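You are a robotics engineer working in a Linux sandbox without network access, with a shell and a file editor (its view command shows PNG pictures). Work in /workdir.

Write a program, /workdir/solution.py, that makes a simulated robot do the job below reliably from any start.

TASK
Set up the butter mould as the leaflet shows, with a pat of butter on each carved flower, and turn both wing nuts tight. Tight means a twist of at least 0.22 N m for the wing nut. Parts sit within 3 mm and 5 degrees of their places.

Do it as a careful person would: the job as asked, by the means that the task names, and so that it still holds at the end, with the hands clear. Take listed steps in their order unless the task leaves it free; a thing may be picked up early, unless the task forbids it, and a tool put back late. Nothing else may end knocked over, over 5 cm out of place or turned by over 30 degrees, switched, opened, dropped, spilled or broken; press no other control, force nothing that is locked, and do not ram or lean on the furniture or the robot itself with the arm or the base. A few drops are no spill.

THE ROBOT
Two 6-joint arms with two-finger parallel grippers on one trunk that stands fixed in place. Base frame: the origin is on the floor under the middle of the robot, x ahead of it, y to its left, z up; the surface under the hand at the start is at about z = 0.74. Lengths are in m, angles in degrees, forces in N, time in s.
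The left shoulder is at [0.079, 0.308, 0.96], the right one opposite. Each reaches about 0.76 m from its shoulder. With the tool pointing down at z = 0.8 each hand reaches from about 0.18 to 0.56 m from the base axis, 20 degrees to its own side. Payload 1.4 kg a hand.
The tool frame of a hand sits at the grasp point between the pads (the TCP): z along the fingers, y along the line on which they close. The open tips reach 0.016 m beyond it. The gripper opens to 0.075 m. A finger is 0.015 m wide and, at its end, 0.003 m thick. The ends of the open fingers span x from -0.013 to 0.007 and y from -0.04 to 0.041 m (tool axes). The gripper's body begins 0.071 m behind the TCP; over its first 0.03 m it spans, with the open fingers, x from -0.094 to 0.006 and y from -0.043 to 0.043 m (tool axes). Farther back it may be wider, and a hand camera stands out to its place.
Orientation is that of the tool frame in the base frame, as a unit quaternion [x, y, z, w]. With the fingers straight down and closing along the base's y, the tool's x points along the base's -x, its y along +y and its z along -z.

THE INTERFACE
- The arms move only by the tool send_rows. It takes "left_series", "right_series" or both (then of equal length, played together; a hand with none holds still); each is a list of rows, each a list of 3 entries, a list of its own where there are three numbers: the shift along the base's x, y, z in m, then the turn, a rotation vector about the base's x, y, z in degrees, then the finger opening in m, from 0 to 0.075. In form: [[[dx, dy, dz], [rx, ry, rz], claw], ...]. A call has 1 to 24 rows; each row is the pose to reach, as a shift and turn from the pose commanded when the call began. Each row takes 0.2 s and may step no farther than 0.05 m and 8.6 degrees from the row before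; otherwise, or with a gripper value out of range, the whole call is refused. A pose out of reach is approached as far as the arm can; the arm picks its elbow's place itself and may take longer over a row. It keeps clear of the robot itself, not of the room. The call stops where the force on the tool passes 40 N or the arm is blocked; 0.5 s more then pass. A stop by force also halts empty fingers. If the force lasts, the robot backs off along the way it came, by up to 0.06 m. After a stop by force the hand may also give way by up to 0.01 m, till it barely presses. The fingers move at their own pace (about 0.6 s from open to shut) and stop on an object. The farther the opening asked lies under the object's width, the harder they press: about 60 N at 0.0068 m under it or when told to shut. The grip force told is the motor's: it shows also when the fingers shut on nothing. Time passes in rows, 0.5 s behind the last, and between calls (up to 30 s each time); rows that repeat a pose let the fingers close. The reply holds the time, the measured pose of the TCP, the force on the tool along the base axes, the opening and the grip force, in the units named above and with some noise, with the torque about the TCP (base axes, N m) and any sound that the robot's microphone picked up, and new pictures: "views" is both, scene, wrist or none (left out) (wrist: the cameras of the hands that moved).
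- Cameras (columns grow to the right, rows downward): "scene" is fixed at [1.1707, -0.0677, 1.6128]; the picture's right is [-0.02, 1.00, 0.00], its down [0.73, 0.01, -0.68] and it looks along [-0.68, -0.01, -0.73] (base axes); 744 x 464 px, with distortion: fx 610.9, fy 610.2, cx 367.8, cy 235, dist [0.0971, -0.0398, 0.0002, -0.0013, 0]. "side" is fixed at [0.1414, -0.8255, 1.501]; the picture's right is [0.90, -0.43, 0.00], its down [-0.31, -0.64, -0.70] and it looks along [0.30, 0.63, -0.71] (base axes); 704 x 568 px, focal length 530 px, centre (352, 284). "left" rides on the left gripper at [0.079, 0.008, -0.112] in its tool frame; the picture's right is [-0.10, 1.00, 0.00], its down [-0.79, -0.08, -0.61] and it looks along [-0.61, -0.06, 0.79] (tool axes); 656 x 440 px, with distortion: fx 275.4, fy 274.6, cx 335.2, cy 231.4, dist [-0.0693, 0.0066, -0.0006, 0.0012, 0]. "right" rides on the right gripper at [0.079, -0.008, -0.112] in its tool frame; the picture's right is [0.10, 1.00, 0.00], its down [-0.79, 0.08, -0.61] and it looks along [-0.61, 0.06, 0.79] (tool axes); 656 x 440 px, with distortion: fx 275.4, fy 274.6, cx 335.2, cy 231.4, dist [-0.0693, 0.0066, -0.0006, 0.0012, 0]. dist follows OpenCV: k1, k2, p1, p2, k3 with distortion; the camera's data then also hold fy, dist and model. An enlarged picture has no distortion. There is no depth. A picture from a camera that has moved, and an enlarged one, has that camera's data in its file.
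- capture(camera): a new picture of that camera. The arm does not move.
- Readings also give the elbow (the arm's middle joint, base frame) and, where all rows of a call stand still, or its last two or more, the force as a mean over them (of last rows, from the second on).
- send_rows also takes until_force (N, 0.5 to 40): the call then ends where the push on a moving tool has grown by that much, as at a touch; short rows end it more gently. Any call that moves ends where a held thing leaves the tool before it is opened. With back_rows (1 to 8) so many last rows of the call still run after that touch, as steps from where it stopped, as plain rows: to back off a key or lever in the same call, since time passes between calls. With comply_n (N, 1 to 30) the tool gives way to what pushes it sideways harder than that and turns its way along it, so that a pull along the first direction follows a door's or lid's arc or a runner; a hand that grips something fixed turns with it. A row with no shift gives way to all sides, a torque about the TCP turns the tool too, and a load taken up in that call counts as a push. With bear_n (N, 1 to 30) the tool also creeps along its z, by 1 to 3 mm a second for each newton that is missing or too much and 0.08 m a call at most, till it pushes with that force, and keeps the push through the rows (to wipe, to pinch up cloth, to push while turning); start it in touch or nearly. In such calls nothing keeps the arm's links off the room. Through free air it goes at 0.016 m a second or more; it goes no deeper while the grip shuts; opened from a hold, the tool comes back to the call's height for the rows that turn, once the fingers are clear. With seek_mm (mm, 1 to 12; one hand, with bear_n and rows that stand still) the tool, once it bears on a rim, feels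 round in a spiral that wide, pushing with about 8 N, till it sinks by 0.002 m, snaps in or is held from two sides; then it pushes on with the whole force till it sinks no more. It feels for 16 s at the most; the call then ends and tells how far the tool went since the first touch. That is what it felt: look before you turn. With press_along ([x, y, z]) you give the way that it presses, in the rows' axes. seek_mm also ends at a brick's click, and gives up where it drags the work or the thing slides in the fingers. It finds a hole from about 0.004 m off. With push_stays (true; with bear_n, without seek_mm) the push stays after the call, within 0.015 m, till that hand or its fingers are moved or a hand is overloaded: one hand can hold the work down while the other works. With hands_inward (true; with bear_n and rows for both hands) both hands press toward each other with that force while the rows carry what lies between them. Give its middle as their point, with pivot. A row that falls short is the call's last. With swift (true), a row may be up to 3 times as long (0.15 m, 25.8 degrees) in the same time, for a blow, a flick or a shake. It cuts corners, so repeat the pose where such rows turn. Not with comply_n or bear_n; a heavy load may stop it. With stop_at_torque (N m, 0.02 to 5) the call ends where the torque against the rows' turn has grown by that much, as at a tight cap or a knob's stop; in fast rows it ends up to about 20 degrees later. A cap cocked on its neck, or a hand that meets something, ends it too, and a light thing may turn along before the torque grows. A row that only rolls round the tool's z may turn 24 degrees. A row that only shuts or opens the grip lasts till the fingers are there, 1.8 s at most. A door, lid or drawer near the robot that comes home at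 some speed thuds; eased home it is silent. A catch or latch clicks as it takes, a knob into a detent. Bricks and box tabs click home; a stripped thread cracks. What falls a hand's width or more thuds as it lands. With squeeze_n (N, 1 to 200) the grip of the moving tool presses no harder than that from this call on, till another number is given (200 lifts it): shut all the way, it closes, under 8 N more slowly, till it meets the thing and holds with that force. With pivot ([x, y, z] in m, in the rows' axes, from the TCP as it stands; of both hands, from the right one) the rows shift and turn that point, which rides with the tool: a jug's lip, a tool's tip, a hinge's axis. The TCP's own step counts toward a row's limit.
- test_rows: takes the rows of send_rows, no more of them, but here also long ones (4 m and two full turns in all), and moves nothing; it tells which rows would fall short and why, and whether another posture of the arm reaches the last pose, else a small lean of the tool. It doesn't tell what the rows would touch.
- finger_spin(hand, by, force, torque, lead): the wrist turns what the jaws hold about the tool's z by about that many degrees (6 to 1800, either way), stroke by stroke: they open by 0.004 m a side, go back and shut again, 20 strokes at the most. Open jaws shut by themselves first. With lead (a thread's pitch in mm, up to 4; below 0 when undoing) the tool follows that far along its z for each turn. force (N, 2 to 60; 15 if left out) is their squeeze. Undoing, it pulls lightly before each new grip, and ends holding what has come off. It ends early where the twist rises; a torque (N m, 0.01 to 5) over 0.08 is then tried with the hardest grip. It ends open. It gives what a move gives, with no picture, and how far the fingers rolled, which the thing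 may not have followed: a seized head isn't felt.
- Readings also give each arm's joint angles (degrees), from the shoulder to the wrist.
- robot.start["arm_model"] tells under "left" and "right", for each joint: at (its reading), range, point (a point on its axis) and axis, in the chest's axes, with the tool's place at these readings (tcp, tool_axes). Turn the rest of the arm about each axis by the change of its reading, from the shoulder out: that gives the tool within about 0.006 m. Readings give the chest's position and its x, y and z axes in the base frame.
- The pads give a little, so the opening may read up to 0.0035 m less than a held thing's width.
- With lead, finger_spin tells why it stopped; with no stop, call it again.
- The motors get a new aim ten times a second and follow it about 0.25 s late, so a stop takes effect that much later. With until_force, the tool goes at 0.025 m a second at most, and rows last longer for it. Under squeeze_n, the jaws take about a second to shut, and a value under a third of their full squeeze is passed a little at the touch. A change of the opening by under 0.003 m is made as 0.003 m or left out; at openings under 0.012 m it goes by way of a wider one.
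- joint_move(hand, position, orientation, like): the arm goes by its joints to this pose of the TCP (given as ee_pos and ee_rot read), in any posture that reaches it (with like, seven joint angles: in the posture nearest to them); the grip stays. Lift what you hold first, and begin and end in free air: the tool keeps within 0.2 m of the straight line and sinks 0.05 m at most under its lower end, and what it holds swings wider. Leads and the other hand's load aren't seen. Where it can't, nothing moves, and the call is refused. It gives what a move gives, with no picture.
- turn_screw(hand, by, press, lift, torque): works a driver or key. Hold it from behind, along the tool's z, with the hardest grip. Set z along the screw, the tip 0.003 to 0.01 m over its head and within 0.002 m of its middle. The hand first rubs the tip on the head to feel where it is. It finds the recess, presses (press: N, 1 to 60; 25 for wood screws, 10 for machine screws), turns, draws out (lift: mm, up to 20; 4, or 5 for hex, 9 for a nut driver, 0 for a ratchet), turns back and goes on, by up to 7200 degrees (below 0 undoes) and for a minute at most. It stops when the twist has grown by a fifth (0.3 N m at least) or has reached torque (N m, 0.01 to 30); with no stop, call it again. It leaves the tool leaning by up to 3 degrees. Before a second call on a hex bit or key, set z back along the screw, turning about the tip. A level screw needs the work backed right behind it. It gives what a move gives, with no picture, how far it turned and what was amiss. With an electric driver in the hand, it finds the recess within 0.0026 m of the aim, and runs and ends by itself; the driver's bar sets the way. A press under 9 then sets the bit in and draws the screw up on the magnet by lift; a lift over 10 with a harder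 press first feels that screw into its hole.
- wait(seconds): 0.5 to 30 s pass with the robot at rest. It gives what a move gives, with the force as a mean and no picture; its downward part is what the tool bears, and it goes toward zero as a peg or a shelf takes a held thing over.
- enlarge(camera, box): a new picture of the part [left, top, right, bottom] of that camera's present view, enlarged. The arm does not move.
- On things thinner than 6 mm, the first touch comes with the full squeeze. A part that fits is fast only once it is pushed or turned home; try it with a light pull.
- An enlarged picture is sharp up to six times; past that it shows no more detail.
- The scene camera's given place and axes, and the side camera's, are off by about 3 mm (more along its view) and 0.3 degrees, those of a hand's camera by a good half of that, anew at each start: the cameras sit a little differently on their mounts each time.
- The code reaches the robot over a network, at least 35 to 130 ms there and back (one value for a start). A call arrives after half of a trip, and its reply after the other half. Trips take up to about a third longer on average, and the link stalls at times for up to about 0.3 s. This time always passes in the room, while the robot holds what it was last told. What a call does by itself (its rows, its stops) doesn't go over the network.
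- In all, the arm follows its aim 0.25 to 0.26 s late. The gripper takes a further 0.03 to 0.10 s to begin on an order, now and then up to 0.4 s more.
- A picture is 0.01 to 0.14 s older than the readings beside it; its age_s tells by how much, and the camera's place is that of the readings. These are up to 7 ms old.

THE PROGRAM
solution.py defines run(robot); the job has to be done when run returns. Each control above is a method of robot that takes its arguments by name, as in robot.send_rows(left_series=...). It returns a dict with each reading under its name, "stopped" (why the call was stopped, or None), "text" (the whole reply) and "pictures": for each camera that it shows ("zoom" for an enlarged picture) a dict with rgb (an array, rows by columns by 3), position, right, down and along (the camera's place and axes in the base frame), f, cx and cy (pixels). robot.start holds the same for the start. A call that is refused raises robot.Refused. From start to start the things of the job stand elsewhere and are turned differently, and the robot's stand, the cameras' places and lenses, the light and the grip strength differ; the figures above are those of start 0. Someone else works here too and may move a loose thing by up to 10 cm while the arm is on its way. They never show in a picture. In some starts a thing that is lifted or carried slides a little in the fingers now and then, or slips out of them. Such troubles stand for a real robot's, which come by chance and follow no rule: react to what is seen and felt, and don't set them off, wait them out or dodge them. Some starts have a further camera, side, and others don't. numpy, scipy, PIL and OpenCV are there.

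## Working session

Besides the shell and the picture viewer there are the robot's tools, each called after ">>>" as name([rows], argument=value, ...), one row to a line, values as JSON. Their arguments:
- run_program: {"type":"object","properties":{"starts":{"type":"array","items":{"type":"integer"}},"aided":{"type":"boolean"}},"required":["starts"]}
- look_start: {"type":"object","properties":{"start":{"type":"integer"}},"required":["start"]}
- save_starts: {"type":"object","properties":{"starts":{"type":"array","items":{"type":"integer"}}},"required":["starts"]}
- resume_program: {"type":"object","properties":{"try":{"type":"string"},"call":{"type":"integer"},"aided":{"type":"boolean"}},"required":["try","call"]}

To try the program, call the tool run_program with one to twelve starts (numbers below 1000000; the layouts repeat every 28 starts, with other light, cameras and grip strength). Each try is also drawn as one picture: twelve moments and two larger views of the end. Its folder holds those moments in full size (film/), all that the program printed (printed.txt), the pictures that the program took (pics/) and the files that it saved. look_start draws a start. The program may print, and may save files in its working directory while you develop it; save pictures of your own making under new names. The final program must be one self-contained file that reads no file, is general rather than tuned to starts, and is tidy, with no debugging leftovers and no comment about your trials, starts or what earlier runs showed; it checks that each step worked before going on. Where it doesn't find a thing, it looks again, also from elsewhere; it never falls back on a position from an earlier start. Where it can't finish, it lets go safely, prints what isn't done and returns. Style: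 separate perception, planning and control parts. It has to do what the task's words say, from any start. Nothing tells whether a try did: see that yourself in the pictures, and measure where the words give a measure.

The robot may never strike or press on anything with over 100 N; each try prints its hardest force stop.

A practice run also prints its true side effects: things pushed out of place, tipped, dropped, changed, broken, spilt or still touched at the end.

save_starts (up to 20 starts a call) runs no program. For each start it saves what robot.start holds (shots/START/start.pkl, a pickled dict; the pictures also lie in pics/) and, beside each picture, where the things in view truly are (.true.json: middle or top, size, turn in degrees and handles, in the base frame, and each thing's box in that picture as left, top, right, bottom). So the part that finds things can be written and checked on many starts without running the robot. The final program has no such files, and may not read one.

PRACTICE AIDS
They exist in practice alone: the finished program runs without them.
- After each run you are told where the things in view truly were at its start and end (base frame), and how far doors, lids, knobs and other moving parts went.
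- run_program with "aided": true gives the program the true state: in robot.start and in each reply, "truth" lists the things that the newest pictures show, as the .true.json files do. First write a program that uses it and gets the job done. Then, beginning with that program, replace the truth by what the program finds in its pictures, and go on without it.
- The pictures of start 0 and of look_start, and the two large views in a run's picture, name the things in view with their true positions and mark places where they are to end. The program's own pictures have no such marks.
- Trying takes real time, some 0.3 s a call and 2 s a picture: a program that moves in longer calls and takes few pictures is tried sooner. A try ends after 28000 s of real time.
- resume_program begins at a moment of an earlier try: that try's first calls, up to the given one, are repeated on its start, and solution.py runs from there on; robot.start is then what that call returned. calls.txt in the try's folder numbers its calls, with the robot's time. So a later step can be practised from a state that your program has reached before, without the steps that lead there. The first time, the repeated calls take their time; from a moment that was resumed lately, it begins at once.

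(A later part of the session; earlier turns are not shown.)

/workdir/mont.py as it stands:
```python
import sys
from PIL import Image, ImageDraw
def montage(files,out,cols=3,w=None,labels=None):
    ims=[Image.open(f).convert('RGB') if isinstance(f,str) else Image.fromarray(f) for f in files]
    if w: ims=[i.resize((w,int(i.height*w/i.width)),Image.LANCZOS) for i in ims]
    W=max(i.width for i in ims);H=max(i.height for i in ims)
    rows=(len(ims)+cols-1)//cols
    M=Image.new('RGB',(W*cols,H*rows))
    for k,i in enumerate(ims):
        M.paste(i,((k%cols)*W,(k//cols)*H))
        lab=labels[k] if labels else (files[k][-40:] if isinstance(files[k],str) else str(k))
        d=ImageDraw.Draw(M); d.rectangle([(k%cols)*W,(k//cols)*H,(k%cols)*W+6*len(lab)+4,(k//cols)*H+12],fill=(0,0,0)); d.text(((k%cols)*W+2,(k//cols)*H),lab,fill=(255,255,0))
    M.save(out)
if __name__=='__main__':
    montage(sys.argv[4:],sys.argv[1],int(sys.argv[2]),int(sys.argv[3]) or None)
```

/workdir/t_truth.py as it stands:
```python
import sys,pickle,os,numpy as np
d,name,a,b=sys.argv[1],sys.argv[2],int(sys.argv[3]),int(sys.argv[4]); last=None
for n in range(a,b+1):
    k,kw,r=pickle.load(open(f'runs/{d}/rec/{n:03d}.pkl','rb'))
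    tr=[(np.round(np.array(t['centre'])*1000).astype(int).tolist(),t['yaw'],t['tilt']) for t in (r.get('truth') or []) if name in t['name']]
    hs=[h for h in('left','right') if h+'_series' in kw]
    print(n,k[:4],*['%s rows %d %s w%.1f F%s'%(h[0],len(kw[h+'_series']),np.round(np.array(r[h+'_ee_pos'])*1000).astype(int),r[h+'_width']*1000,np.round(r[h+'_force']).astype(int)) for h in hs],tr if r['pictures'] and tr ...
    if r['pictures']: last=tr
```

View /tmp/a.png

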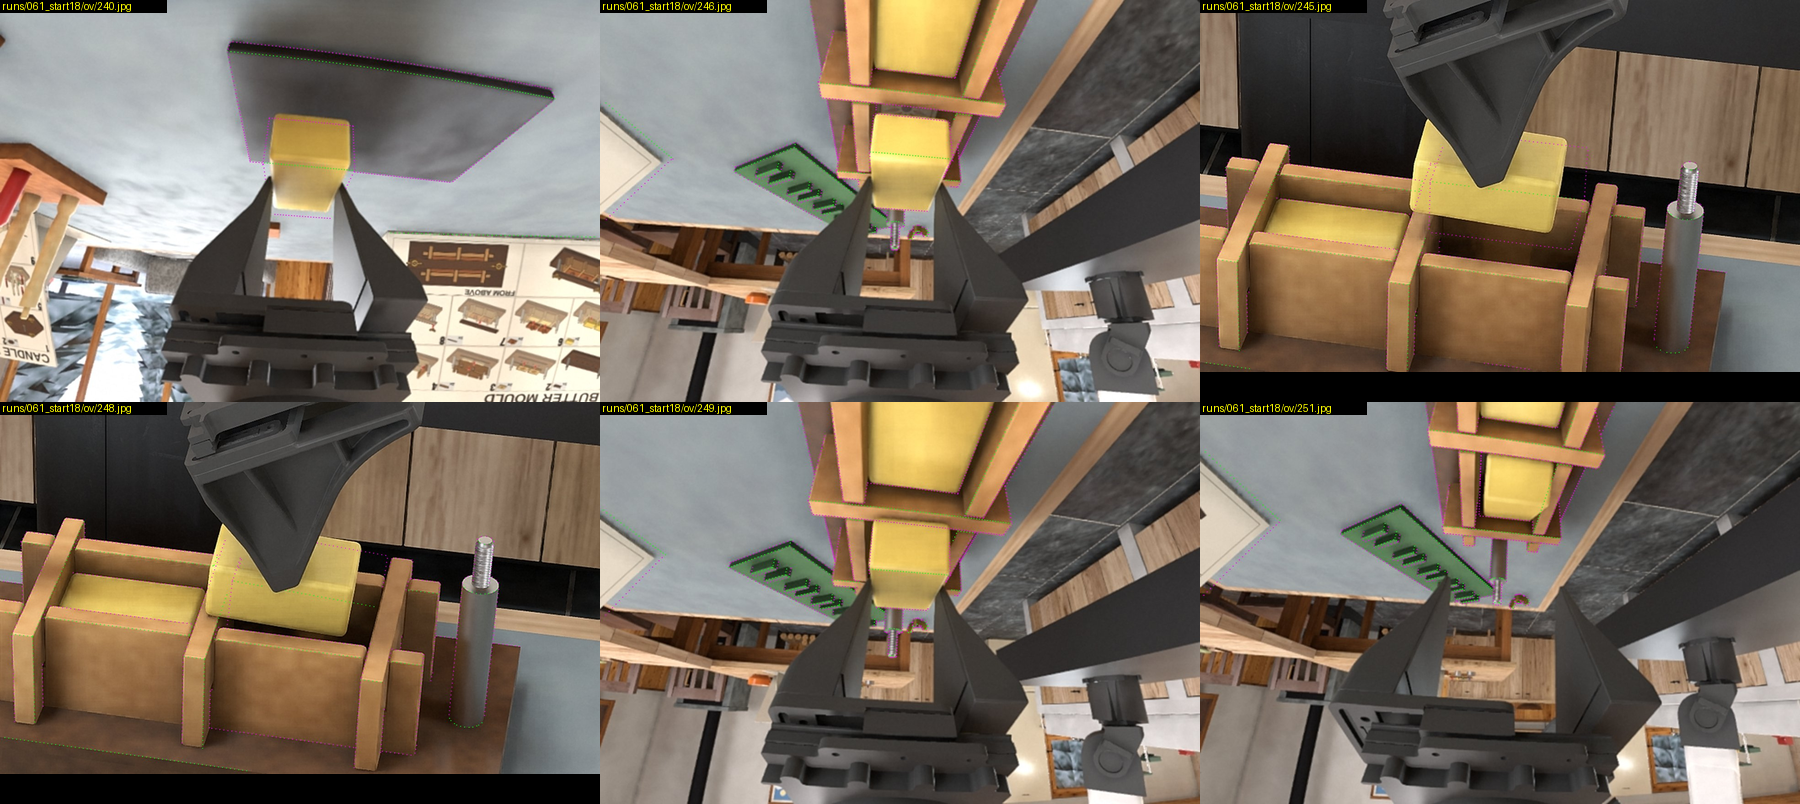

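```bash
cd /workdir && cat src/world.py
```

```text
from scipy.linalg import block_diag
from vision import *
from kin import *

TABLE = 0.74


def nudged(m, twist):
    """The pose m shifted and turned in its own axes."""
    return m @ pose(exp_rot(twist[3:]), twist[:3])


def carried(rot, lever):
    """Takes a shift and turn given in the axes rot to base axes, about a point that lies `lever` further on."""
    return np.block([[rot, np.cross(rot.T, lever).T], [np.zeros((3, 3)), rot]])


def locate_by_fingers(view, opening):
    """The pose of a hand's camera in the tool frame, from the outline of the fingers, and its covariance."""
    fingers = hand_bodies(np.eye(4), opening)[1:]
    mover = Mover(view, view.pose[:3, 3])
    prior = spread(1.6, 0.15)
    search([view], fingers, mover, prior, tries=600)
    left = fit([view], fingers, [mover], prior, blurs=(2.0, 1.2, 0.8), spacing=2.0)
    axes = np.kron(np.eye(2), view.pose[:3, :3])
    return view.pose, axes.T @ left @ axes + spread(0.2, 0.02)


class FixedCamera:
    """The scene or side camera, with the correction to its given pose."""

    def __init__(self, name, picture):
        self.name, self.view = name, View(picture)
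        self.pose = self.view.pose
        self.prior = spread((3, 3, 6), 0.35)

    def box_round(self, points, least=130):
        """The part of the picture to enlarge for these points, or None if they are out of view."""
        self.view.pose = self.pose
        pixels, size = self.view.project(points)[0], np.array([self.view.width, self.view.height])
        if not self.view.inside(pixels).any():
            return None
        half = size / size[0] * min(max(((np.ptp(pixels, axis=0) + 16) / size * size[0]).max(), least), size[0]) / 2
        middle = np.clip((pixels.min(0) + pixels.max(0)) / 2, half, size - half)
        return [int(v) for v in (*(middle - half), *(middle + half))]

    def correct(self, step):
        self.pose = nudged(self.pose, step)


class Hand:
    """Where a hand truly is: its readings, and what the pictures have shown to be wrong with them."""

    OFFSET, JOINTS, TOOL, SLACK, MOUNT = slice(0, 6), slice(0, 22), slice(22, 28), slice(28, 34), slice(34, 40)
    USUAL = np.array([0, 35, 70, 60, 0, 0]) * DEG
    LEAST_BEND = 18 * DEG
    PLAY = np.array([0.2, 0.12, 0.15, 0.25, 0.35, 0.35]) * DEG

    def __init__(self, name, start):
        self.name = name
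        model = start["arm_model"][name]
        self.kin = Kinematics(model, np.array(start["chest position"]))
        self.error, self.load, self.load_width = np.zeros(40), None, 0.0
        self.take_reading(start)
        view = View(start["pictures"][name])
        view.pose = inv(self.kin.frames(self.kin.from_reading(model["at"]))[2]) @ view.pose
        self.given_mount, mount_cov = locate_by_fingers(view, self.width)
        sigmas = np.array([1, 2.5, 2.5, 3, 3, 3] + [0.1, 0.15, 0.5, 1] + [1.2] * 6 + [0.7] * 6) * DEG
        self.prior = block_diag(np.diag(sigmas ** 2), spread(1.5, 0.3), self.slack_cov(), mount_cov)

    def take_reading(self, reply):
        self.reading = pose(Rotation.from_quat(reply[self.name + "_ee_rot"]).as_matrix(), reply[self.name + "_ee_pos"])
        self.joints = self.kin.from_reading(reply[self.name + "_joint angles"])
        self.width = reply[self.name + "_width"]
        self.force = np.array(reply[self.name + "_force"])
        self.torque = np.array(reply[self.name + "_ft_torque"])

    def has_lost_load(self):
        return self.load is not None and self.width < min(self.load_width - 4 * MM, self.load_width * 0.6)

    def weight_torques(self, q):
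        points, axes, tool = self.kin.frames(q)
        masses = [(1.3, (points[1] + points[2]) / 2), (1.0, (points[2] + points[3]) / 2), (0.85, points[4]),
                  (0.65, apply(tool, [-0.04, 0, -0.1]))]
        moments = [sum(m * (c - points[j]) for m, c in masses[j - 1:]) for j in range(1, 5)]
        return (np.cross(moments, -9.81 * UP) * axes[1:5]).sum(1)

    def joint_terms(self, q):
        """What a joint's error is made of: an offset, sag under weight, and a trend over its range."""
        sag = np.eye(6)[:, 1:5] * self.weight_torques(q)
        return np.hstack([np.eye(6), sag, np.diag(q - self.USUAL), np.diag((q - self.USUAL) ** 2 / 2)])

    def joint_error(self, q):
        return self.joint_terms(q) @ self.error[self.JOINTS]

    def true_tool(self, q):
        return nudged(self.kin.frames(q + self.joint_error(q))[2], self.error[self.TOOL] + self.error[self.SLACK])

    def joints_for(self, tool):
        """The joint readings at which the tool truly has this pose, within their ranges and short of a straight elbow."""
        true = self.kin.solve(tool @ inv(nudged(np.eye(4), self.error[self.TOOL] + self.error[self.SLACK])))[0]
        read = true - self.joint_error(true - self.joint_error(true - self.error[self.OFFSET]))
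        read += np.array([0, -0.49, 1, -0.51, 0, 0]) * max(0.0, self.LEAST_BEND - read[2])
        return np.clip(read, self.kin.low + 1.5 * DEG, self.kin.high - 1.5 * DEG)

    @property
    def tool(self):
        return self.true_tool(self.joints) @ inv(self.kin.frames(self.joints)[2]) @ self.reading

    @property
    def mount(self):
        return nudged(self.given_mount, self.error[self.MOUNT])

    @property
    def pose(self):
        """The pose of the hand's camera."""
        return self.tool @ self.mount

    def slack_cov(self):
        rows = np.kron(np.eye(2), self.reading[:3, :3].T) @ self.kin.jacobian(self.joints) * self.PLAY
        return rows @ rows.T + spread(0.6, 0.1)

    def tool_rows(self, point):
        """How the tool shifts at this point and turns, for each term of the error."""
        tool, rows = self.tool, np.zeros((6, len(self.error)))
        lever = point - tool[:3, 3]
        jacobian = carried(np.eye(3), lever) @ self.kin.jacobian(self.joints + self.joint_error(self.joints))
        rows[:, self.JOINTS] = jacobian @ self.joint_terms(self.joints)
        rows[:, self.TOOL] = rows[:, self.SLACK] = carried(tool[:3, :3], lever)
        return rows

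    def correct(self, step):
        self.error = self.error + step

    def bodies(self):
        return hand_bodies(self.tool, self.width)


class Thing(Body):
    """A part on the table, in the mould (`base` is set) or in a hand (`holder` is set, `grip` is its pose there)."""

    def __init__(self, shape, where):
        super().__init__(shape, where)
        self.kind = shape.name
        self.holder = self.grip = self.base = None
        self.seen, self.tried_grasps, self.strikes, self.rakes = (0.0, 0.0), [], 0, 0
        self.lost, self.handled, self.guesses = False, False, []

    def fits(self, least=0.62):
        """Whether the last picture agreed with the pose, or showed too little of the thing to tell."""
        return self.seen[0] > least or self.seen[1] < 10

    @property
    def centre(self):
        return apply(self.pose, UP * self.shape.size[2] / 2)

    def correct(self, step):
        if self.holder:
            self.grip = moved(self.grip, step[:3], step[3:])
        else:
            self.pose = moved(self.pose, step[:3], step[3:])


class World:
    """A Kalman filter over the cameras' and the arms' errors and the poses of the things."""

    def __init__(self, start):
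        self.hands = {name: Hand(name, start) for name in ("left", "right")}
        self.cameras = {name: FixedCamera(name, p) for name, p in start["pictures"].items() if name not in self.hands}
        self.things, self.slots, self.cov = [], {}, np.zeros((0, 0))
        for item in (*self.hands.values(), *self.cameras.values()):
            self.reset(item, item.prior)

    def reset(self, item, cov):
        """Forgets what the filter knew of the item and gives it this covariance."""
        if item not in self.slots:
            self.slots[item] = np.arange(len(self.cov), len(self.cov) + len(cov))
            self.cov = block_diag(self.cov, cov)
        at = self.slots[item]
        self.cov[at], self.cov[:, at] = 0, 0
        self.cov[np.ix_(at, at)] = cov

    def add(self, thing, cov):
        self.things.append(thing)
        self.reset(thing, cov)
        return thing

    @property
    def known(self):
        return [t for t in self.things if not (t.base or t).lost]

    def of_kind(self, kind):
        return [t for t in self.things if t.kind == kind]

    def state(self):
        return self.cov.copy(), [(item, {k: v.copy() for k, v in vars(item).items() if k in ("pose", "grip", "error")
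                                         and v is not None}) for item in self.slots]

    def restore(self, state):
        self.cov = state[0].copy()
        for item, values in state[1]:
            vars(item).update({k: v.copy() for k, v in values.items()})

    def loosen(self, thing, cov):
        """The thing may have been pushed, and with it all that is built on it. A held one may have slid."""
        rows = np.zeros((len(self.cov), 6))
        for t in self.things:
            if t is thing or t.base is thing:
                rows[self.slots[t]] = carried(np.eye(3), t.pose[:3, 3] - thing.pose[:3, 3])
        self.cov += rows @ cov @ rows.T

    def jolt(self, thing):
        """A held thing has touched something: it may have shifted between the pads, and the arm has given way."""
        self.loosen(thing, spread((0.4, 0.02, 0.4), (0.05, 3 if thing.kind == "butter pat" else 0.5, 0.05)))
        self.slacken(thing.holder, 1)
        for base in self.of_kind("base"):
            self.loosen(base, spread((0.25, 0.25, 0), (0, 0, 0.1)))

    def slacken(self, hand, times):
        slack = self.slots[hand][Hand.SLACK]
        self.cov[np.ix_(slack, slack)] += hand.slack_cov() * times

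    def take_reading(self, reply):
        for hand in self.hands.values():
            before = hand.joints
            hand.take_reading(reply)
            travel = np.abs(hand.joints - before).max() / DEG
            keep, at = math.exp(-travel / 25), self.slots[hand][Hand.SLACK]
            hand.error[Hand.SLACK] *= keep
            self.cov[at] *= keep
            self.cov[:, at] *= keep
            self.cov[np.ix_(at, at)] += hand.slack_cov() * (1 - keep ** 2 + min(travel, 1) * 0.4 + 0.01)
        self.follow_hands()

    def follow_hands(self):
        for t in self.things:
            if t.holder:
                t.pose = t.holder.tool @ t.grip

    def rows(self, item, pivot):
        """How the item (for a hand: its camera) shifts and turns about the pivot, for each term of the state."""
        rows = np.zeros((6, len(self.cov)))
        at, lever = self.slots[item], pivot - item.pose[:3, 3]
        if isinstance(item, Hand):
            rows[:, at] = item.tool_rows(pivot)
            rows[:, at[Hand.MOUNT]] = carried(item.pose[:3, :3], lever)
        elif isinstance(item, FixedCamera):
            rows[:, at] = carried(item.pose[:3, :3], lever)
        elif item.holder:
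            rows[:, self.slots[item.holder]] = item.holder.tool_rows(pivot)
            rows[:, at] = carried(item.holder.tool[:3, :3], lever)
        else:
            rows[:, at] = carried(np.eye(3), lever)
        return rows

    def doubt(self, item, other):
        """Covariance of the item's pose relative to the other's, about the item's origin."""
        rows = self.rows(item, item.pose[:3, 3]) - self.rows(other, item.pose[:3, 3])
        return rows @ self.cov @ rows.T

    def take(self, thing, hand, grip, cov):
        thing.holder, thing.grip, thing.base, thing.lost = hand, grip, None, False
        hand.load, hand.load_width = thing, hand.width
        self.reset(thing, cov)
        self.follow_hands()

    def put(self, thing, where, cov, beside=None):
        """The thing stands free at this pose, known as well as cov says, relative to `beside` if that is given."""
        if thing.holder:
            thing.holder.load = None
        thing.holder = thing.grip = None
        thing.pose, thing.shape, thing.strikes, thing.lost, thing.handled = where, SHAPES[thing.kind], 0, False, True
        self.reset(thing, cov)
        if beside:
            rows, at = self.rows(beside, where[:3, 3]), self.slots[thing]
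            shared = rows @ self.cov
            self.cov[at] += shared
            self.cov[:, at] += shared.T
            self.cov[np.ix_(at, at)] += shared @ rows.T

    def relocate(self, thing, where, cov, beside):
        """The thing was found at this pose, or half a turn from it; what is built on it has gone along."""
        if thing.kind != "wing nut" and where[2, 2] > 0.7:
            where = min(where, where @ pose(rot_z(math.pi)), key=lambda m: norm(pose_gap(thing.pose, m)[1]))
        riders = [(t, where @ inv(thing.pose) @ t.pose) for t in self.things if t.base is thing]
        self.put(thing, where, cov, beside)
        for t, there in riders:
            self.put(t, there, spread(0.5, 0.5), thing)

    def correct(self, step):
        for item, at in self.slots.items():
            item.correct(step[at])
        self.follow_hands()

    def sight(self, view, camera, thing, pixel):
        """Takes in that the thing's middle shows at this pixel, if that is credible. Returns whether it was."""
        view.pose, at = camera.pose, thing.centre
        rows = pull_rows(view, np.array([at, at]), np.eye(2), at) @ (self.rows(thing, at) - self.rows(camera, at))
        miss, scatter = pixel - view.project(at)[0], rows @ self.cov @ rows.T + np.eye(2) * 2.5 ** 2
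        credible = miss @ np.linalg.solve(scatter, miss) < 14
        if credible:
            gain = np.linalg.solve(scatter, rows @ self.cov).T
            self.cov = self.cov - gain @ scatter @ gain.T
            self.correct(gain @ miss)
        return credible

    def observe(self, view, camera, things=None, rough=True):
        """Fits the things to a picture of this camera and updates the filter. Each thing's `seen` tells how it fits."""
        view.pose = camera.pose
        scene = self.known
        hands = {hand: hand.bodies() for hand in self.hands.values()}
        covers = sum(hands.values(), [BEAM])
        shown = []
        for t in scene if things is None else things:
            t.seen = (0.0, 0.0)
            if len(visible_edges(view, t, scene, covers)["pixel"]) >= 10:
                shown.append(t)
        if not shown:
            return
        pivot = camera.tool[:3, 3] if isinstance(camera, Hand) else view.pose[:3, 3]
        movers = [Mover(view, pivot)] + [Mover(t, t.pose[:3, 3]) for t in shown]
        rows = np.vstack([self.rows(item, m.pivot) for item, m in zip([camera] + shown, movers)])
        prior = rows @ self.cov @ rows.T + np.kron(np.eye(len(movers)), spread(0.03, 0.01))
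        if rough:
            self.find_roughly(view, camera, movers, prior, [Mover(b, pivot) for b in hands.get(camera, [])], covers)
        left = fit([view], shown, movers, prior, scene, covers)
        for t in shown:
            t.seen = support(view, t, scene, covers)
        good = [t for t in shown if t.seen[0] > 0.55]
        if len(good) < len(shown):
            left = fit([view], good, movers, prior, scene, covers, blurs=(1.3, 1.0))
        found = np.concatenate([m.state for m in movers])
        fitted = view.pose
        for m in movers[1:]:
            m.set(np.zeros(6))
        gain = np.linalg.solve(prior, rows @ self.cov).T
        step = gain @ found
        self.cov = self.cov - gain @ (prior - left) @ gain.T
        self.cov = (self.cov + self.cov.T) / 2
        self.correct(step)
        if isinstance(camera, Hand):
            rest = inv(camera.tool) @ fitted @ inv(camera.mount)
            camera.error[Hand.SLACK] += np.concatenate([rest[:3, 3], log_rot(rest[:3, :3])])
            self.follow_hands()

    def find_roughly(self, view, camera, movers, prior, riders, covers):
        """Brings the camera, then each thing, within the fit's reach, where the filter is less sure than that."""
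        def blur(i, cov):
            pts = apply(movers[i].thing.pose, movers[i].thing.shape.corners[::3])
            pts = pts[view.project(pts)[1] > 0.03]
            rows = np.vstack([pull_rows(view, pts, np.tile(a, (len(pts), 1)), movers[i].pivot) for a in np.eye(2)])
            return math.sqrt(np.median(((rows @ cov) * rows).sum(1))) if len(pts) else 0.0

        def settle(i):
            """Takes mover i as known: the others follow as far as they are bound to it."""
            nonlocal prior
            at = np.arange(6 * i, 6 * i + 6)
            gain = np.linalg.solve(prior[np.ix_(at, at)] + np.eye(6) * 1e-10, prior[at]).T
            step = (gain @ (movers[i].state - expected[i])).reshape(-1, 6)
            prior = prior - gain @ prior[at]
            for j in waiting:
                expected[j] += step[j]
                movers[j].set(expected[j].copy())

        def own(i):
            return prior[6 * i:6 * i + 6, 6 * i:6 * i + 6]

        expected = np.zeros((len(movers), 6))
        waiting = sorted(range(1, len(movers)), key=lambda i: -norm(movers[i].thing.shape.size))
        given = prior - prior[:, :6] @ np.linalg.solve(prior[:6, :6], prior[:6])
        steady = [i for i in waiting if movers[i].thing.holder is not camera
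                  and np.trace(given[6 * i:6 * i + 3, 6 * i:6 * i + 3]) < (6 * MM) ** 2]
        if steady:
            i = max(steady, key=lambda i: norm(movers[i].thing.shape.size) / norm(movers[i].pivot - view.pose[:3, 3]))
            cov = self.doubt(movers[i].thing, camera)
            if blur(i, cov) > 2.0:
                about = carried(np.eye(3), movers[0].pivot - movers[i].pivot)
                search([view], [movers[j].thing for j in steady], movers[0], 1.5 * about @ cov @ about.T, self.known, covers)
                for m in riders:
                    m.set(movers[0].state)
            held = [j for j in waiting if j not in steady]
            waiting, rest = held, waiting
            settle(0)
            waiting = rest
        while waiting:
            i = waiting.pop(0)
            thing = movers[i].thing
            cov = own(i) if steady else self.doubt(thing, camera)
            if blur(i, cov) > 2.5:
                search([view], [thing], movers[i], cov, self.known, covers, tries=1000)
                settle(i)
```

```bash
cd /workdir && sed -n '/^def edge_points/,$p' src/vision.py; cat replay.py
```

```text
def edge_points(view, body, spacing):
    """Points along the edges that face the camera, in the body's frame: point, tangent, outward way, weight, rim."""
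    eye = apply(inv(body.pose), view.pose[:3, 3])
    lines = body.shape.lines
    for x, radius, low, high, weight in body.shape.rods:
        to_eye = eye[:2] - [x, 0]
        if norm(to_eye) > radius * 1.2:
            for way in (-1, 1):
                a = math.atan2(to_eye[1], to_eye[0]) + way * math.acos(radius / norm(to_eye))
                px, py = x + radius * math.cos(a), radius * math.sin(a)
                faces = [f(a + b) for b in (-0.3, 0.3) for f in (math.cos, math.sin, lambda _: 0)]
                lines = np.vstack([lines, [px, py, low, px, py, high, *faces, 0, weight]])
    a, b = lines[:, 0:3], lines[:, 3:6]
    far = np.maximum(np.linalg.norm((a + b) / 2 - eye, axis=1), 0.05)
    seen = np.linalg.norm(np.cross(b - a, unit((a + b) / 2 - eye)), axis=1) * view.focal[0] / far / spacing
    total = np.cumsum(seen + 1e-9)
    marks = np.arange(0.5, total[-1])
    which = np.searchsorted(total, marks)
    part = (total[which] - marks) / (seen[which] + 1e-9)
    lines = lines[which]
    pts = lines[:, 0:3] + (lines[:, 3:6] - lines[:, 0:3]) * part[:, None]
    tangent, face1, face2 = unit(lines[:, 3:6] - lines[:, 0:3]), lines[:, 6:9], lines[:, 9:12]
    sight = unit(eye - pts)
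    facing = np.sort(np.column_stack([(face1 * sight).sum(1), (face2 * sight).sum(1)]), axis=1)
    rim = facing[:, 0] < 0
    outward = unit(face1 + face2)
    across = unit(np.cross(tangent, sight))
    across *= np.sign((across * outward).sum(1) + 1e-9)[:, None]
    inset = (face1 + face2) / (1 + (face1 * face2).sum(1))[:, None]
    pts = pts + lines[:, 12:13] * (np.where(rim[:, None], across, outward) - inset)
    keep = (facing[:, 1] > 0.03) & (rim | (facing[:, 0] > 0.12))
    lift = inset * (lines[:, 12:13] + 0.3 * MM)
    return dict(local=pts[keep], tangent=tangent[keep], across=across[keep], lift=lift[keep], weight=lines[keep, 13],
                rim=rim[keep], line=which[keep], part=part[keep])


def visible_edges(view, body, scene, hands=(), spacing=5.0):
    """The body's edge points that this view shows, with their pixels and the pixel normals."""
    e = edge_points(view, body, spacing)
    pts = apply(body.pose, e["local"])
    pixel, depth, _ = view.project(pts)
    keep = view.inside(pixel, 3) & (depth > 0.03)
    eye = view.pose[:3, 3]
    lifted = apply(body.pose, e["local"] + e["lift"])
    keep[keep] = ~hidden(eye, lifted[keep], [body] + [b for b in scene if b is not body])
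    keep[keep] = ~hidden(eye, lifted[keep], hands, 1.5 * MM)
    e = {k: v[keep] for k, v in e.items()}
    pts, pixel = pts[keep], pixel[keep]
    along = unit(view.project(pts + e["tangent"] @ body.pose[:3, :3].T * 0.2 * MM)[0] - pixel)
    normal = along[:, ::-1] * [1, -1]
    outward = view.project(pts + e["across"] @ body.pose[:3, :3].T * 0.2 * MM)[0] - pixel
    e.update(pixel=pixel, normal=normal * np.sign((normal * outward).sum(1) + 1e-12)[:, None])
    return e


CHANNELS = np.array([[0.33, 0.34, 0.33], [1.0, 0.0, -1.0], [0.5, -1.0, 0.5]], np.float32).T


def find_edges(view, e, reach):
    """Colour steps across each edge point: their offsets along the normal (px) and their strengths."""
    steps = np.arange(-reach - 2, reach + 3, dtype=float)
    normal = e["normal"]
    grid = e["pixel"][:, None] + normal[:, None] * steps[:, None]
    side = normal[:, None, ::-1] * [1.3, -1.3]
    profile = (view.colours(grid) + view.colours(grid + side) + view.colours(grid - side)) @ CHANNELS / 3
    change = profile[:, 2:] - profile[:, :-2]
    size = np.linalg.norm(change, axis=2)
    before, here, after = size[:, :-2], size[:, 1:-1], size[:, 2:]
    peak = (here > before) & (here >= after)
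    offset = steps[2:-2] + 0.5 * (before - after) / np.minimum(before - 2 * here + after, -1e-6) * peak
    strength = here / (profile[:, 2:-2, 0] + 30)
    strength = np.clip((strength - 0.025) / (strength + 0.12), 0, 1) * peak
    return offset, strength


def pull_rows(view, pts, normal, pivot):
    """How each point's pixel moves along its normal for a shift and a turn about the pivot."""
    _, depth, flat = view.project(pts)
    g = normal * view.focal / depth[:, None]
    g = np.column_stack([g, -(g * flat).sum(1)]) @ view.pose[:3, :3].T
    return np.hstack([g, np.cross(pts - pivot, g)])


def match(offset, strength, shifted, blur):
    """Soft choice among the steps near where the model now lies: residual (px) and trust."""
    gap = offset - shifted[:, None]
    w = strength * np.exp(-0.5 * (gap / blur) ** 2)
    total = w.sum(1)
    return (w * gap).sum(1) / (total + 1e-9), total / (total + 0.08)


class Mover:
    """A view or a body whose pose is being adjusted, by a shift and a turn about a pivot."""

    def __init__(self, thing, pivot):
        self.thing, self.first, self.pivot = thing, thing.pose.copy(), np.array(pivot)
        self.state = np.zeros(6)
        self.sign = -1 if isinstance(thing, View) else 1

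    def set(self, state):
        self.state = state
        self.thing.pose = pose(exp_rot(state[3:]), self.pivot + state[:3]) @ shift(*-self.pivot) @ self.first


def spread(shifts_mm, turns_deg, rot=np.eye(3)):
    """A 6 x 6 covariance from standard deviations along the axes of rot."""
    axes = np.kron(np.eye(2), rot)
    sigma = np.concatenate([np.broadcast_to(shifts_mm, 3) * MM, np.broadcast_to(turns_deg, 3) * DEG])
    return axes @ np.diag(sigma ** 2) @ axes.T


def edge_maps(view, radius):
    """For each of 8 directions, how near each pixel is to an edge of that direction (at half size)."""
    if not hasattr(view, "maps"):
        image = view.smooth @ CHANNELS
        gx, gy = (cv2.Sobel(image, cv2.CV_32F, a, 1 - a, ksize=3) / 4 for a in (1, 0))
        xx, yy, xy = (gx * gx).sum(2), (gy * gy).sum(2), (gx * gy).sum(2)
        strength = np.sqrt(xx + yy) / (image[..., 0] + 30)
        strength = np.clip((strength - 0.04) / (strength + 0.15), 0, 1)
        angle = np.arctan2(2 * xy, xx - yy)
        pool = np.ones((2, 2), np.uint8)
        view.maps = {0: [cv2.dilate(strength * np.clip(2 * np.cos(angle - k * np.float32(np.pi / 4)) - 1, 0, 1),
                                    pool, anchor=(0, 0))[::2, ::2] for k in range(8)]}
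    if radius not in view.maps:
        disc = cv2.getStructuringElement(cv2.MORPH_ELLIPSE, (2 * (radius // 3) + 1,) * 2)
        planes = [cv2.GaussianBlur(cv2.dilate(m, disc), (0, 0), radius / 4) for m in view.maps[0]]
        view.maps[radius] = np.stack([m - 0.6 * cv2.blur(m, (4 * radius + 9,) * 2) for m in planes])
    return view.maps[radius]


def search(views, bodies, mover, cov, scene=(), hands=(), tries=1500):
    """Coarse pose by sampling the prior and narrowing down on the samples that lay edges on edges."""
    sets = []
    for view in views:
        found = [(b, visible_edges(view, b, scene, hands, 5.0)) for b in bodies]
        pts = np.vstack([apply(b.pose, e["local"]) for b, e in found])
        pick = np.linspace(0, len(pts) - 1, min(len(pts), 260)).astype(int)
        pixel, normal, weight = (np.concatenate([e[k] for _, e in found])[pick] for k in ("pixel", "normal", "weight"))
        rows = [pull_rows(view, pts[pick], np.tile(a, (len(pick), 1)), mover.pivot) * mover.sign for a in np.eye(2)]
        bins = np.round(np.arctan2(normal[:, 1], normal[:, 0]) * 8 / np.pi).astype(int) % 8
        sets.append((view, pixel, rows, bins, weight))
    count = sum(s[4].sum() for s in sets)
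    if count < 6:
        return
    rng = np.random.default_rng(0)
    root = np.linalg.cholesky(cov + np.eye(6) * 1e-12)
    reach = max(np.sqrt(np.median(((r @ root) ** 2).sum(1))) for s in sets for r in s[2] if len(r))
    draws, width = rng.normal(size=(tries, 6)) * 1.2, 0.45
    draws[0] = 0
    while True:
        radius = next((r for r in (2, 4, 8) if r >= reach * width * 0.9), 14)
        steps, score = draws @ root.T, -0.004 * (draws ** 2).sum(1)
        for view, pixel, rows, bins, weight in sets:
            maps = edge_maps(view, radius)
            u, v = (np.clip((pixel[:, k] + steps @ rows[k].T + 0.5) / 2, 0, maps.shape[2 - k] - 1).astype(int)
                    for k in (0, 1))
            score += maps[bins, v, u] @ weight / count
        best = draws[np.argsort(-score)[:30]]
        if reach * width < 1.0:
            break
        draws = np.vstack([best, np.repeat(best, 20, 0) + rng.normal(size=(600, 6)) * width])
        width *= 0.62
    mover.set(mover.state + root @ best[0])


def fit(views, bodies, movers, cov, scene=(), hands=(), blurs=(3.0, 1.6, 1.0), spacing=5.0):
    """Adjusts the movers till the bodies' edges lie on the pictures' edges. Returns the covariance that is left."""
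    slot = {id(m.thing): (m, np.arange(6 * i, 6 * i + 6)) for i, m in enumerate(movers)}
    info = prior = np.linalg.inv(cov + np.eye(len(cov)) * 1e-12)
    for blur in blurs:
        sets = []
        for view in views:
            for body in bodies:
                e = visible_edges(view, body, scene, hands, spacing)
                if len(e["pixel"]):
                    sets.append((view, body, e, *find_edges(view, e, int(3 * blur) + 1)))
        for _ in range(4):
            info, pull = prior.copy(), -prior @ np.concatenate([m.state for m in movers])
            for view, body, e, offset, strength in sets:
                pts = apply(body.pose, e["local"])
                shifted = ((view.project(pts)[0] - e["pixel"]) * e["normal"]).sum(1)
                residual, trust = match(offset, strength, shifted, blur)
                used = [slot[key] for key in (id(view), id(body)) if key in slot]
                rows = np.hstack([m.sign * pull_rows(view, pts, e["normal"], m.pivot + m.state[:3]) for m, _ in used])
                at = np.concatenate([columns for _, columns in used])
                w = trust * e["weight"] / (blur * 1.2) ** 2
                info[np.ix_(at, at)] += rows.T @ (rows * w[:, None])
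                pull[at] += rows.T @ (w * residual)
            step = np.linalg.solve(info, pull)
            for m, columns in slot.values():
                m.set(m.state + step[columns])
    return np.linalg.inv(info)


def support(view, body, scene=(), hands=()):
    """The share of the body's visible outline that lies on an edge in the picture, and how many points that is of."""
    e = visible_edges(view, body, scene, hands, 3.0)
    weight = e["weight"] * np.where(e["rim"], 1, 0.3)
    if weight.sum() < 1:
        return 0.0, 0.0
    offset, strength = find_edges(view, e, 3)
    hit = np.minimum((strength * np.exp(-0.5 * (offset / 1.0) ** 2)).max(1) / 0.3, 1)
    return float(hit @ weight / weight.sum()), float(weight.sum())
import sys; sys.path.insert(0,'/workdir/src')
import harness
from harness import *
harness.REC=False
class End(Exception): pass
class Rob:
    class Refused(Exception): pass
    start=None
    def __init__(s,d,n,last): s.d,s.n,s.last=d,n,last
    def __getattr__(s,k):
        def call(**kw):
            s.n+=1
            if s.n>s.last: raise End('end')
            kk,kw0,r=pickle.load(open(f'{s.d}/rec/{s.n:03d}.pkl','rb'))
            if kk!=k: raise End(f'{s.n}: wanted {k}, was {kk}')
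            return r
        return call
def patch(job):
    for t in job.world.things:
        for k,v in dict(handled=False,guesses=[]).items(): t.__dict__.setdefault(k,v)
def replay(d,n,last):
    d=os.path.abspath(d); job=load(f'{d}/ck/{n:03d}.pkl',Rob(d,n,last)); patch(job)
    os.makedirs('/tmp/rp',exist_ok=True); os.chdir('/tmp/rp')
    try: job.work()
    except End as e: print('END',e)
    os.chdir('/workdir'); return job
if __name__=='__main__': replay(sys.argv[1],int(sys.argv[2]),int(sys.argv[3]))
```

```bash
cd /workdir && grep -h " glance " runs/0{39,59,61}_*/log.txt | awk '{split($5,a,"/"); if (a[1]<0.7) print $4,$5,$6,$7}' | sort | tr '\n' ';' | cut -c1-2500; echo; grep -c " glance " runs/0{39,59,61}_*/log.txt | tr '\n' ' '; echo; sed -n '/^\[101 /,/^\[125 /p' runs/061_start19/log.txt | cut -c1-200
```

```text
butte 0.00/0 base 0.79/145;butte 0.00/0 base 0.85/135;butte 0.10/185 base 0.94/247;butte 0.12/90 base 0.95/326;butte 0.22/144 base 0.98/424;butte 0.31/79 base 0.88/503;butte 0.42/182 base 0.91/468;butte 0.47/55 base 0.95/513;butte 0.59/204 base 0.95/343;butte 0.60/54 base 0.93/370;butte 0.64/177 base 0.94/266;butte 0.64/62 base 0.91/358;butte 0.66/35 base 0.91/433;butte 0.66/90 base 0.96/430;butte 0.68/150 base 0.94/312;butte 0.69/80 base 0.95/339;carve 0.00/0 base 0.23/38;carve 0.00/0 base 0.43/56;press 0.00/0 base 0.82/158;press 0.26/528 base 0.86/349;press 0.31/526 base 0.92/368;press 0.32/533 base 0.90/334;press 0.33/525 base 0.93/350;press 0.34/504 base 0.87/358;press 0.34/531 base 0.90/337;press 0.34/62 base 0.96/537;press 0.38/486 base 0.84/359;press 0.42/68 base 0.95/571;press 0.46/60 base 0.96/536;press 0.48/540 base 0.86/358;press 0.58/68 base 0.96/532;wing 0.00/0 base 0.98/127;wing 0.00/0 base 0.99/254;wing 0.00/36 base 0.34/34;

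runs/039_start0/log.txt:2 runs/039_start11/log.txt:4 runs/039_start17/log.txt:9 runs/039_start5/log.txt:11 runs/059_start13/log.txt:0 runs/059_start15/log.txt:0 runs/059_start18/log.txt:1 runs/059_start4/log.txt:0 runs/061_start13/log.txt:4 runs/061_start18/log.txt:3 runs/061_start19/log.txt:4 runs/061_start4/log.txt:9 
[101 277s] placed [-0.3 0.3 0.4] [-0.4 0.1 -0.0]
    truth [0.377, 0.087, 0.77] -73.0 0 [0.764, 0.776] est [369.8 82.3 770.3] 106.5
CK 101 482s real 84s cpu
[101 277s] === move long side left cost 0.0 lean 10 w 10 [394.0 490.4 747.7] -> [408.9 53.5 757.7] True 
[104 286s] grasp miss [-0.2 -0.5 0.5] [-0.0 0.0 -0.0]
[105 288s] width 9.2 10.0
[107 294s] look l long  0.45/74 base 0.99/187 | bad: ['long ']
[108 296s] look l long  0.21/89 base 1.00/205 | bad: ['long ']
[108] TROUBLE the long side is not where it should be
CK 108 524s real 88s cpu
Trouble: the long side is not where it should be
[110 300s] look l long  0.17/92 base 1.00/204 | bad: ['long ']
[111 301s] look l long  0.46/179 base 1.00/205 | bad: ['long ']
[112 303s] look l long  0.19/91 base 1.00/205 | bad: ['long ']
[113 304s] look l long  0.56/180 base 1.00/215 | bad: ['long ']
[114 307s] look l long  0.49/182 base 0.81/334 | bad: ['wing ', 'long ']
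[115 308s] look l long  0.37/61 base 0.77/360 | bad: ['carve', 'wing ', 'long ']
[115] TROUBLE the long side is not where it should be
CK 115 562s real 91s cpu
Trouble: the long side is not where it should be
[119 320s] tilt 2.3
[121 323s] look l long  0.61/182 | bad: []
[122 325s] look l long  0.60/186 | bad: []
[122] TROUBLE the long side is not where it should be
CK 122 599s real 92s cpu
Trouble: the long side is not where it should be
[125 328s] spot long side was [586.5 388.3 739.9] ('q 0.96 share 0.79', '[564.4 346.4 740.0]', 63, 1) [([0.569, 0.353, 0.768], 63.0, 0), ([0.408, 0.446, 0.776], 12.0, 0)]
```

```bash
cd /workdir && python mont.py /tmp/a.png 3 600 runs/061_start19/ov/{106,107,108,111,113,115}.jpg; python t_truth.py 061_start19 'long side' 104 137 2>&1 | cut -c1-200 | head -40
```

```text
104 send l rows 6 [413 502 801] w27.2 F[0 0 0] [([397, 495, 776], 12.0, 0), ([408, 446, 776], 12.0, 0)]
105 send l rows 1 [413 502 799] w9.2 F[-1  0  0] 
106 send l rows 5 [410 501 829] w9.2 F[-1 -1  0] [([393, 494, 806], 12.0, 1), ([408, 446, 776], 12.0, 0)]
107 send l rows 19 [424  41 851] w9.2 F[-1  1 -1] [([417, 61, 824], -72.0, 3), ([408, 446, 776], 12.0, 0)]
108 send l rows 2 [424  41 851] w9.2 F[0 0 0] 
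109 send l rows 7 [424  43 888] w9.2 F[ 0  0 -2] 
110 send l rows 4 [424  39 852] w9.2 F[-2  1 -2] [([417, 60, 825], -73.0, 3), ([408, 446, 776], 12.0, 0)]
111 send l rows 2 [424  39 852] w9.2 F[0 0 0] 
112 send l rows 3 [424  38 837] w9.2 F[ 1  0 -1] [([417, 59, 809], -73.0, 3), ([408, 446, 776], 12.0, 0)]
113 send l rows 2 [424  38 837] w9.2 F[0 0 0] 
114 send l rows 8 [418  70 851] w9.2 F[-1 -3  5] [([411, 77, 825], -73.0, 25), ([408, 446, 776], 12.0, 0)]
115 send l rows 2 [418  70 851] w9.2 F[ 0 -4  6] 
116 send l rows 7 [412  84 871] w9.2 F[ 0  0 -1] 
117 send l rows 24 [570 359 816] w9.2 F[0 1 5] 
118 send l rows 1 [570 359 816] w9.2 F[0 0 4] [([568, 351, 793], 61.0, 16), ([408, 446, 776], 12.0, 0)]
119 send l rows 9 [572 365 785] w9.2 F[0 1 3] 
120 send l rows 2 [566 360 776] w28.3 F[-1  0  2] 
121 send l rows 6 [563 360 817] w28.3 F[-1 -1 -1] [([569, 353, 768], 63.0, 0), ([408, 446, 776], 12.0, 0)]
122 send l rows 2 [563 360 817] w28.3 F[ 0  0 -1] 
123 send l rows 2 [564 361 814] w40.3 F[ 1 -1  0] 
124 send l rows 7 [562 360 847] w40.3 F[ 0  0 -1] 
125 enla 
126 send l rows 12 [423 453 854] w27.2 F[2 0 0] 
127 send l rows 3 [425 453 822] w27.2 F[ 0 -1  0] 
128 send l rows 5 [426 453 797] w27.2 F[1 1 0] 
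129 send l rows 2 [425 452 799] w27.2 F[ 1  1 -1] 
130 send l rows 1 [425 452 799] w9.2 F[1 1 0] 
131 send l rows 5 [425 452 829] w9.2 F[ 0  0 -1] [([569, 353, 768], 63.0, 0), ([408, 446, 806], 12.0, 0)]
132 send l rows 17 [469 337 878] w0.0 F[3 0 1] [([569, 353, 768], 63.0, 0), ([458, 421, 775], 11.0, 25)]
133 send l rows 2 [470 336 887] w12.0 F[0 0 0] 
134 send l rows 7 [470 335 942] w12.0 F[ 1  0 -1] 
135 enla 
136 send l rows 6 [426 340 909] w75.0 F[ 0 -2  0] 
137 send l rows 8 [388 290 945] w75.0 F[0 0 0] 
```

View /tmp/a.png

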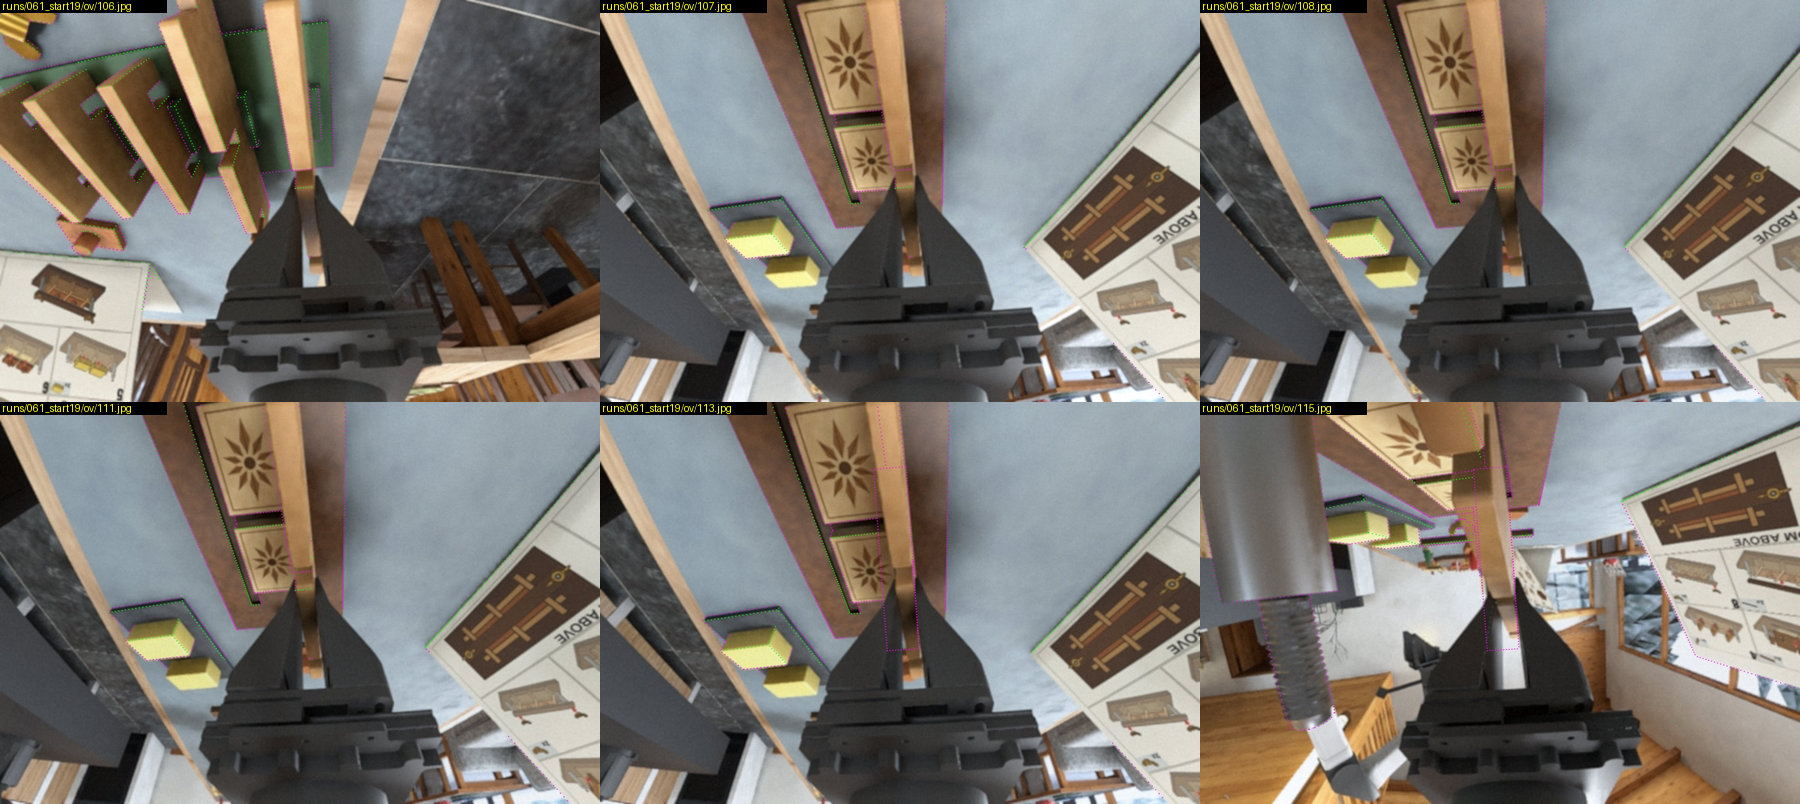

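```bash
cd /workdir && grep -H " glance " runs/0{39,59,61}_*/log.txt | awk '{split($5,a,"/"); if (a[1]<0.5 && a[2]>0) print $1,$4,$5}' | sed 's/log.txt:\[/ov\//' > /tmp/l.txt; cat /tmp/l.txt | tr '\n' ';'; python mont.py /tmp/a.png 3 560 $(grep -v start18/ /tmp/l.txt | awk 'NR%2==1{print $1".jpg"}' | head -9)
```

```text
runs/039_start0/ov/333 press 0.31/526;runs/039_start17/ov/362 wing 0.00/36;runs/039_start5/ov/287 butte 0.42/182;runs/039_start5/ov/290 butte 0.31/79;runs/039_start5/ov/427 press 0.38/486;runs/039_start5/ov/501 press 0.34/504;runs/039_start5/ov/508 press 0.48/540;runs/039_start5/ov/512 press 0.32/533;runs/039_start5/ov/516 press 0.26/528;runs/039_start5/ov/520 press 0.34/531;runs/039_start5/ov/525 press 0.33/525;runs/061_start18/ov/245 butte 0.10/185;runs/061_start18/ov/248 butte 0.12/90;runs/061_start4/ov/221 butte 0.22/144;runs/061_start4/ov/224 butte 0.47/55;runs/061_start4/ov/268 press 0.42/68;runs/061_start4/ov/272 press 0.34/62;runs/061_start4/ov/276 press 0.46/60;
```

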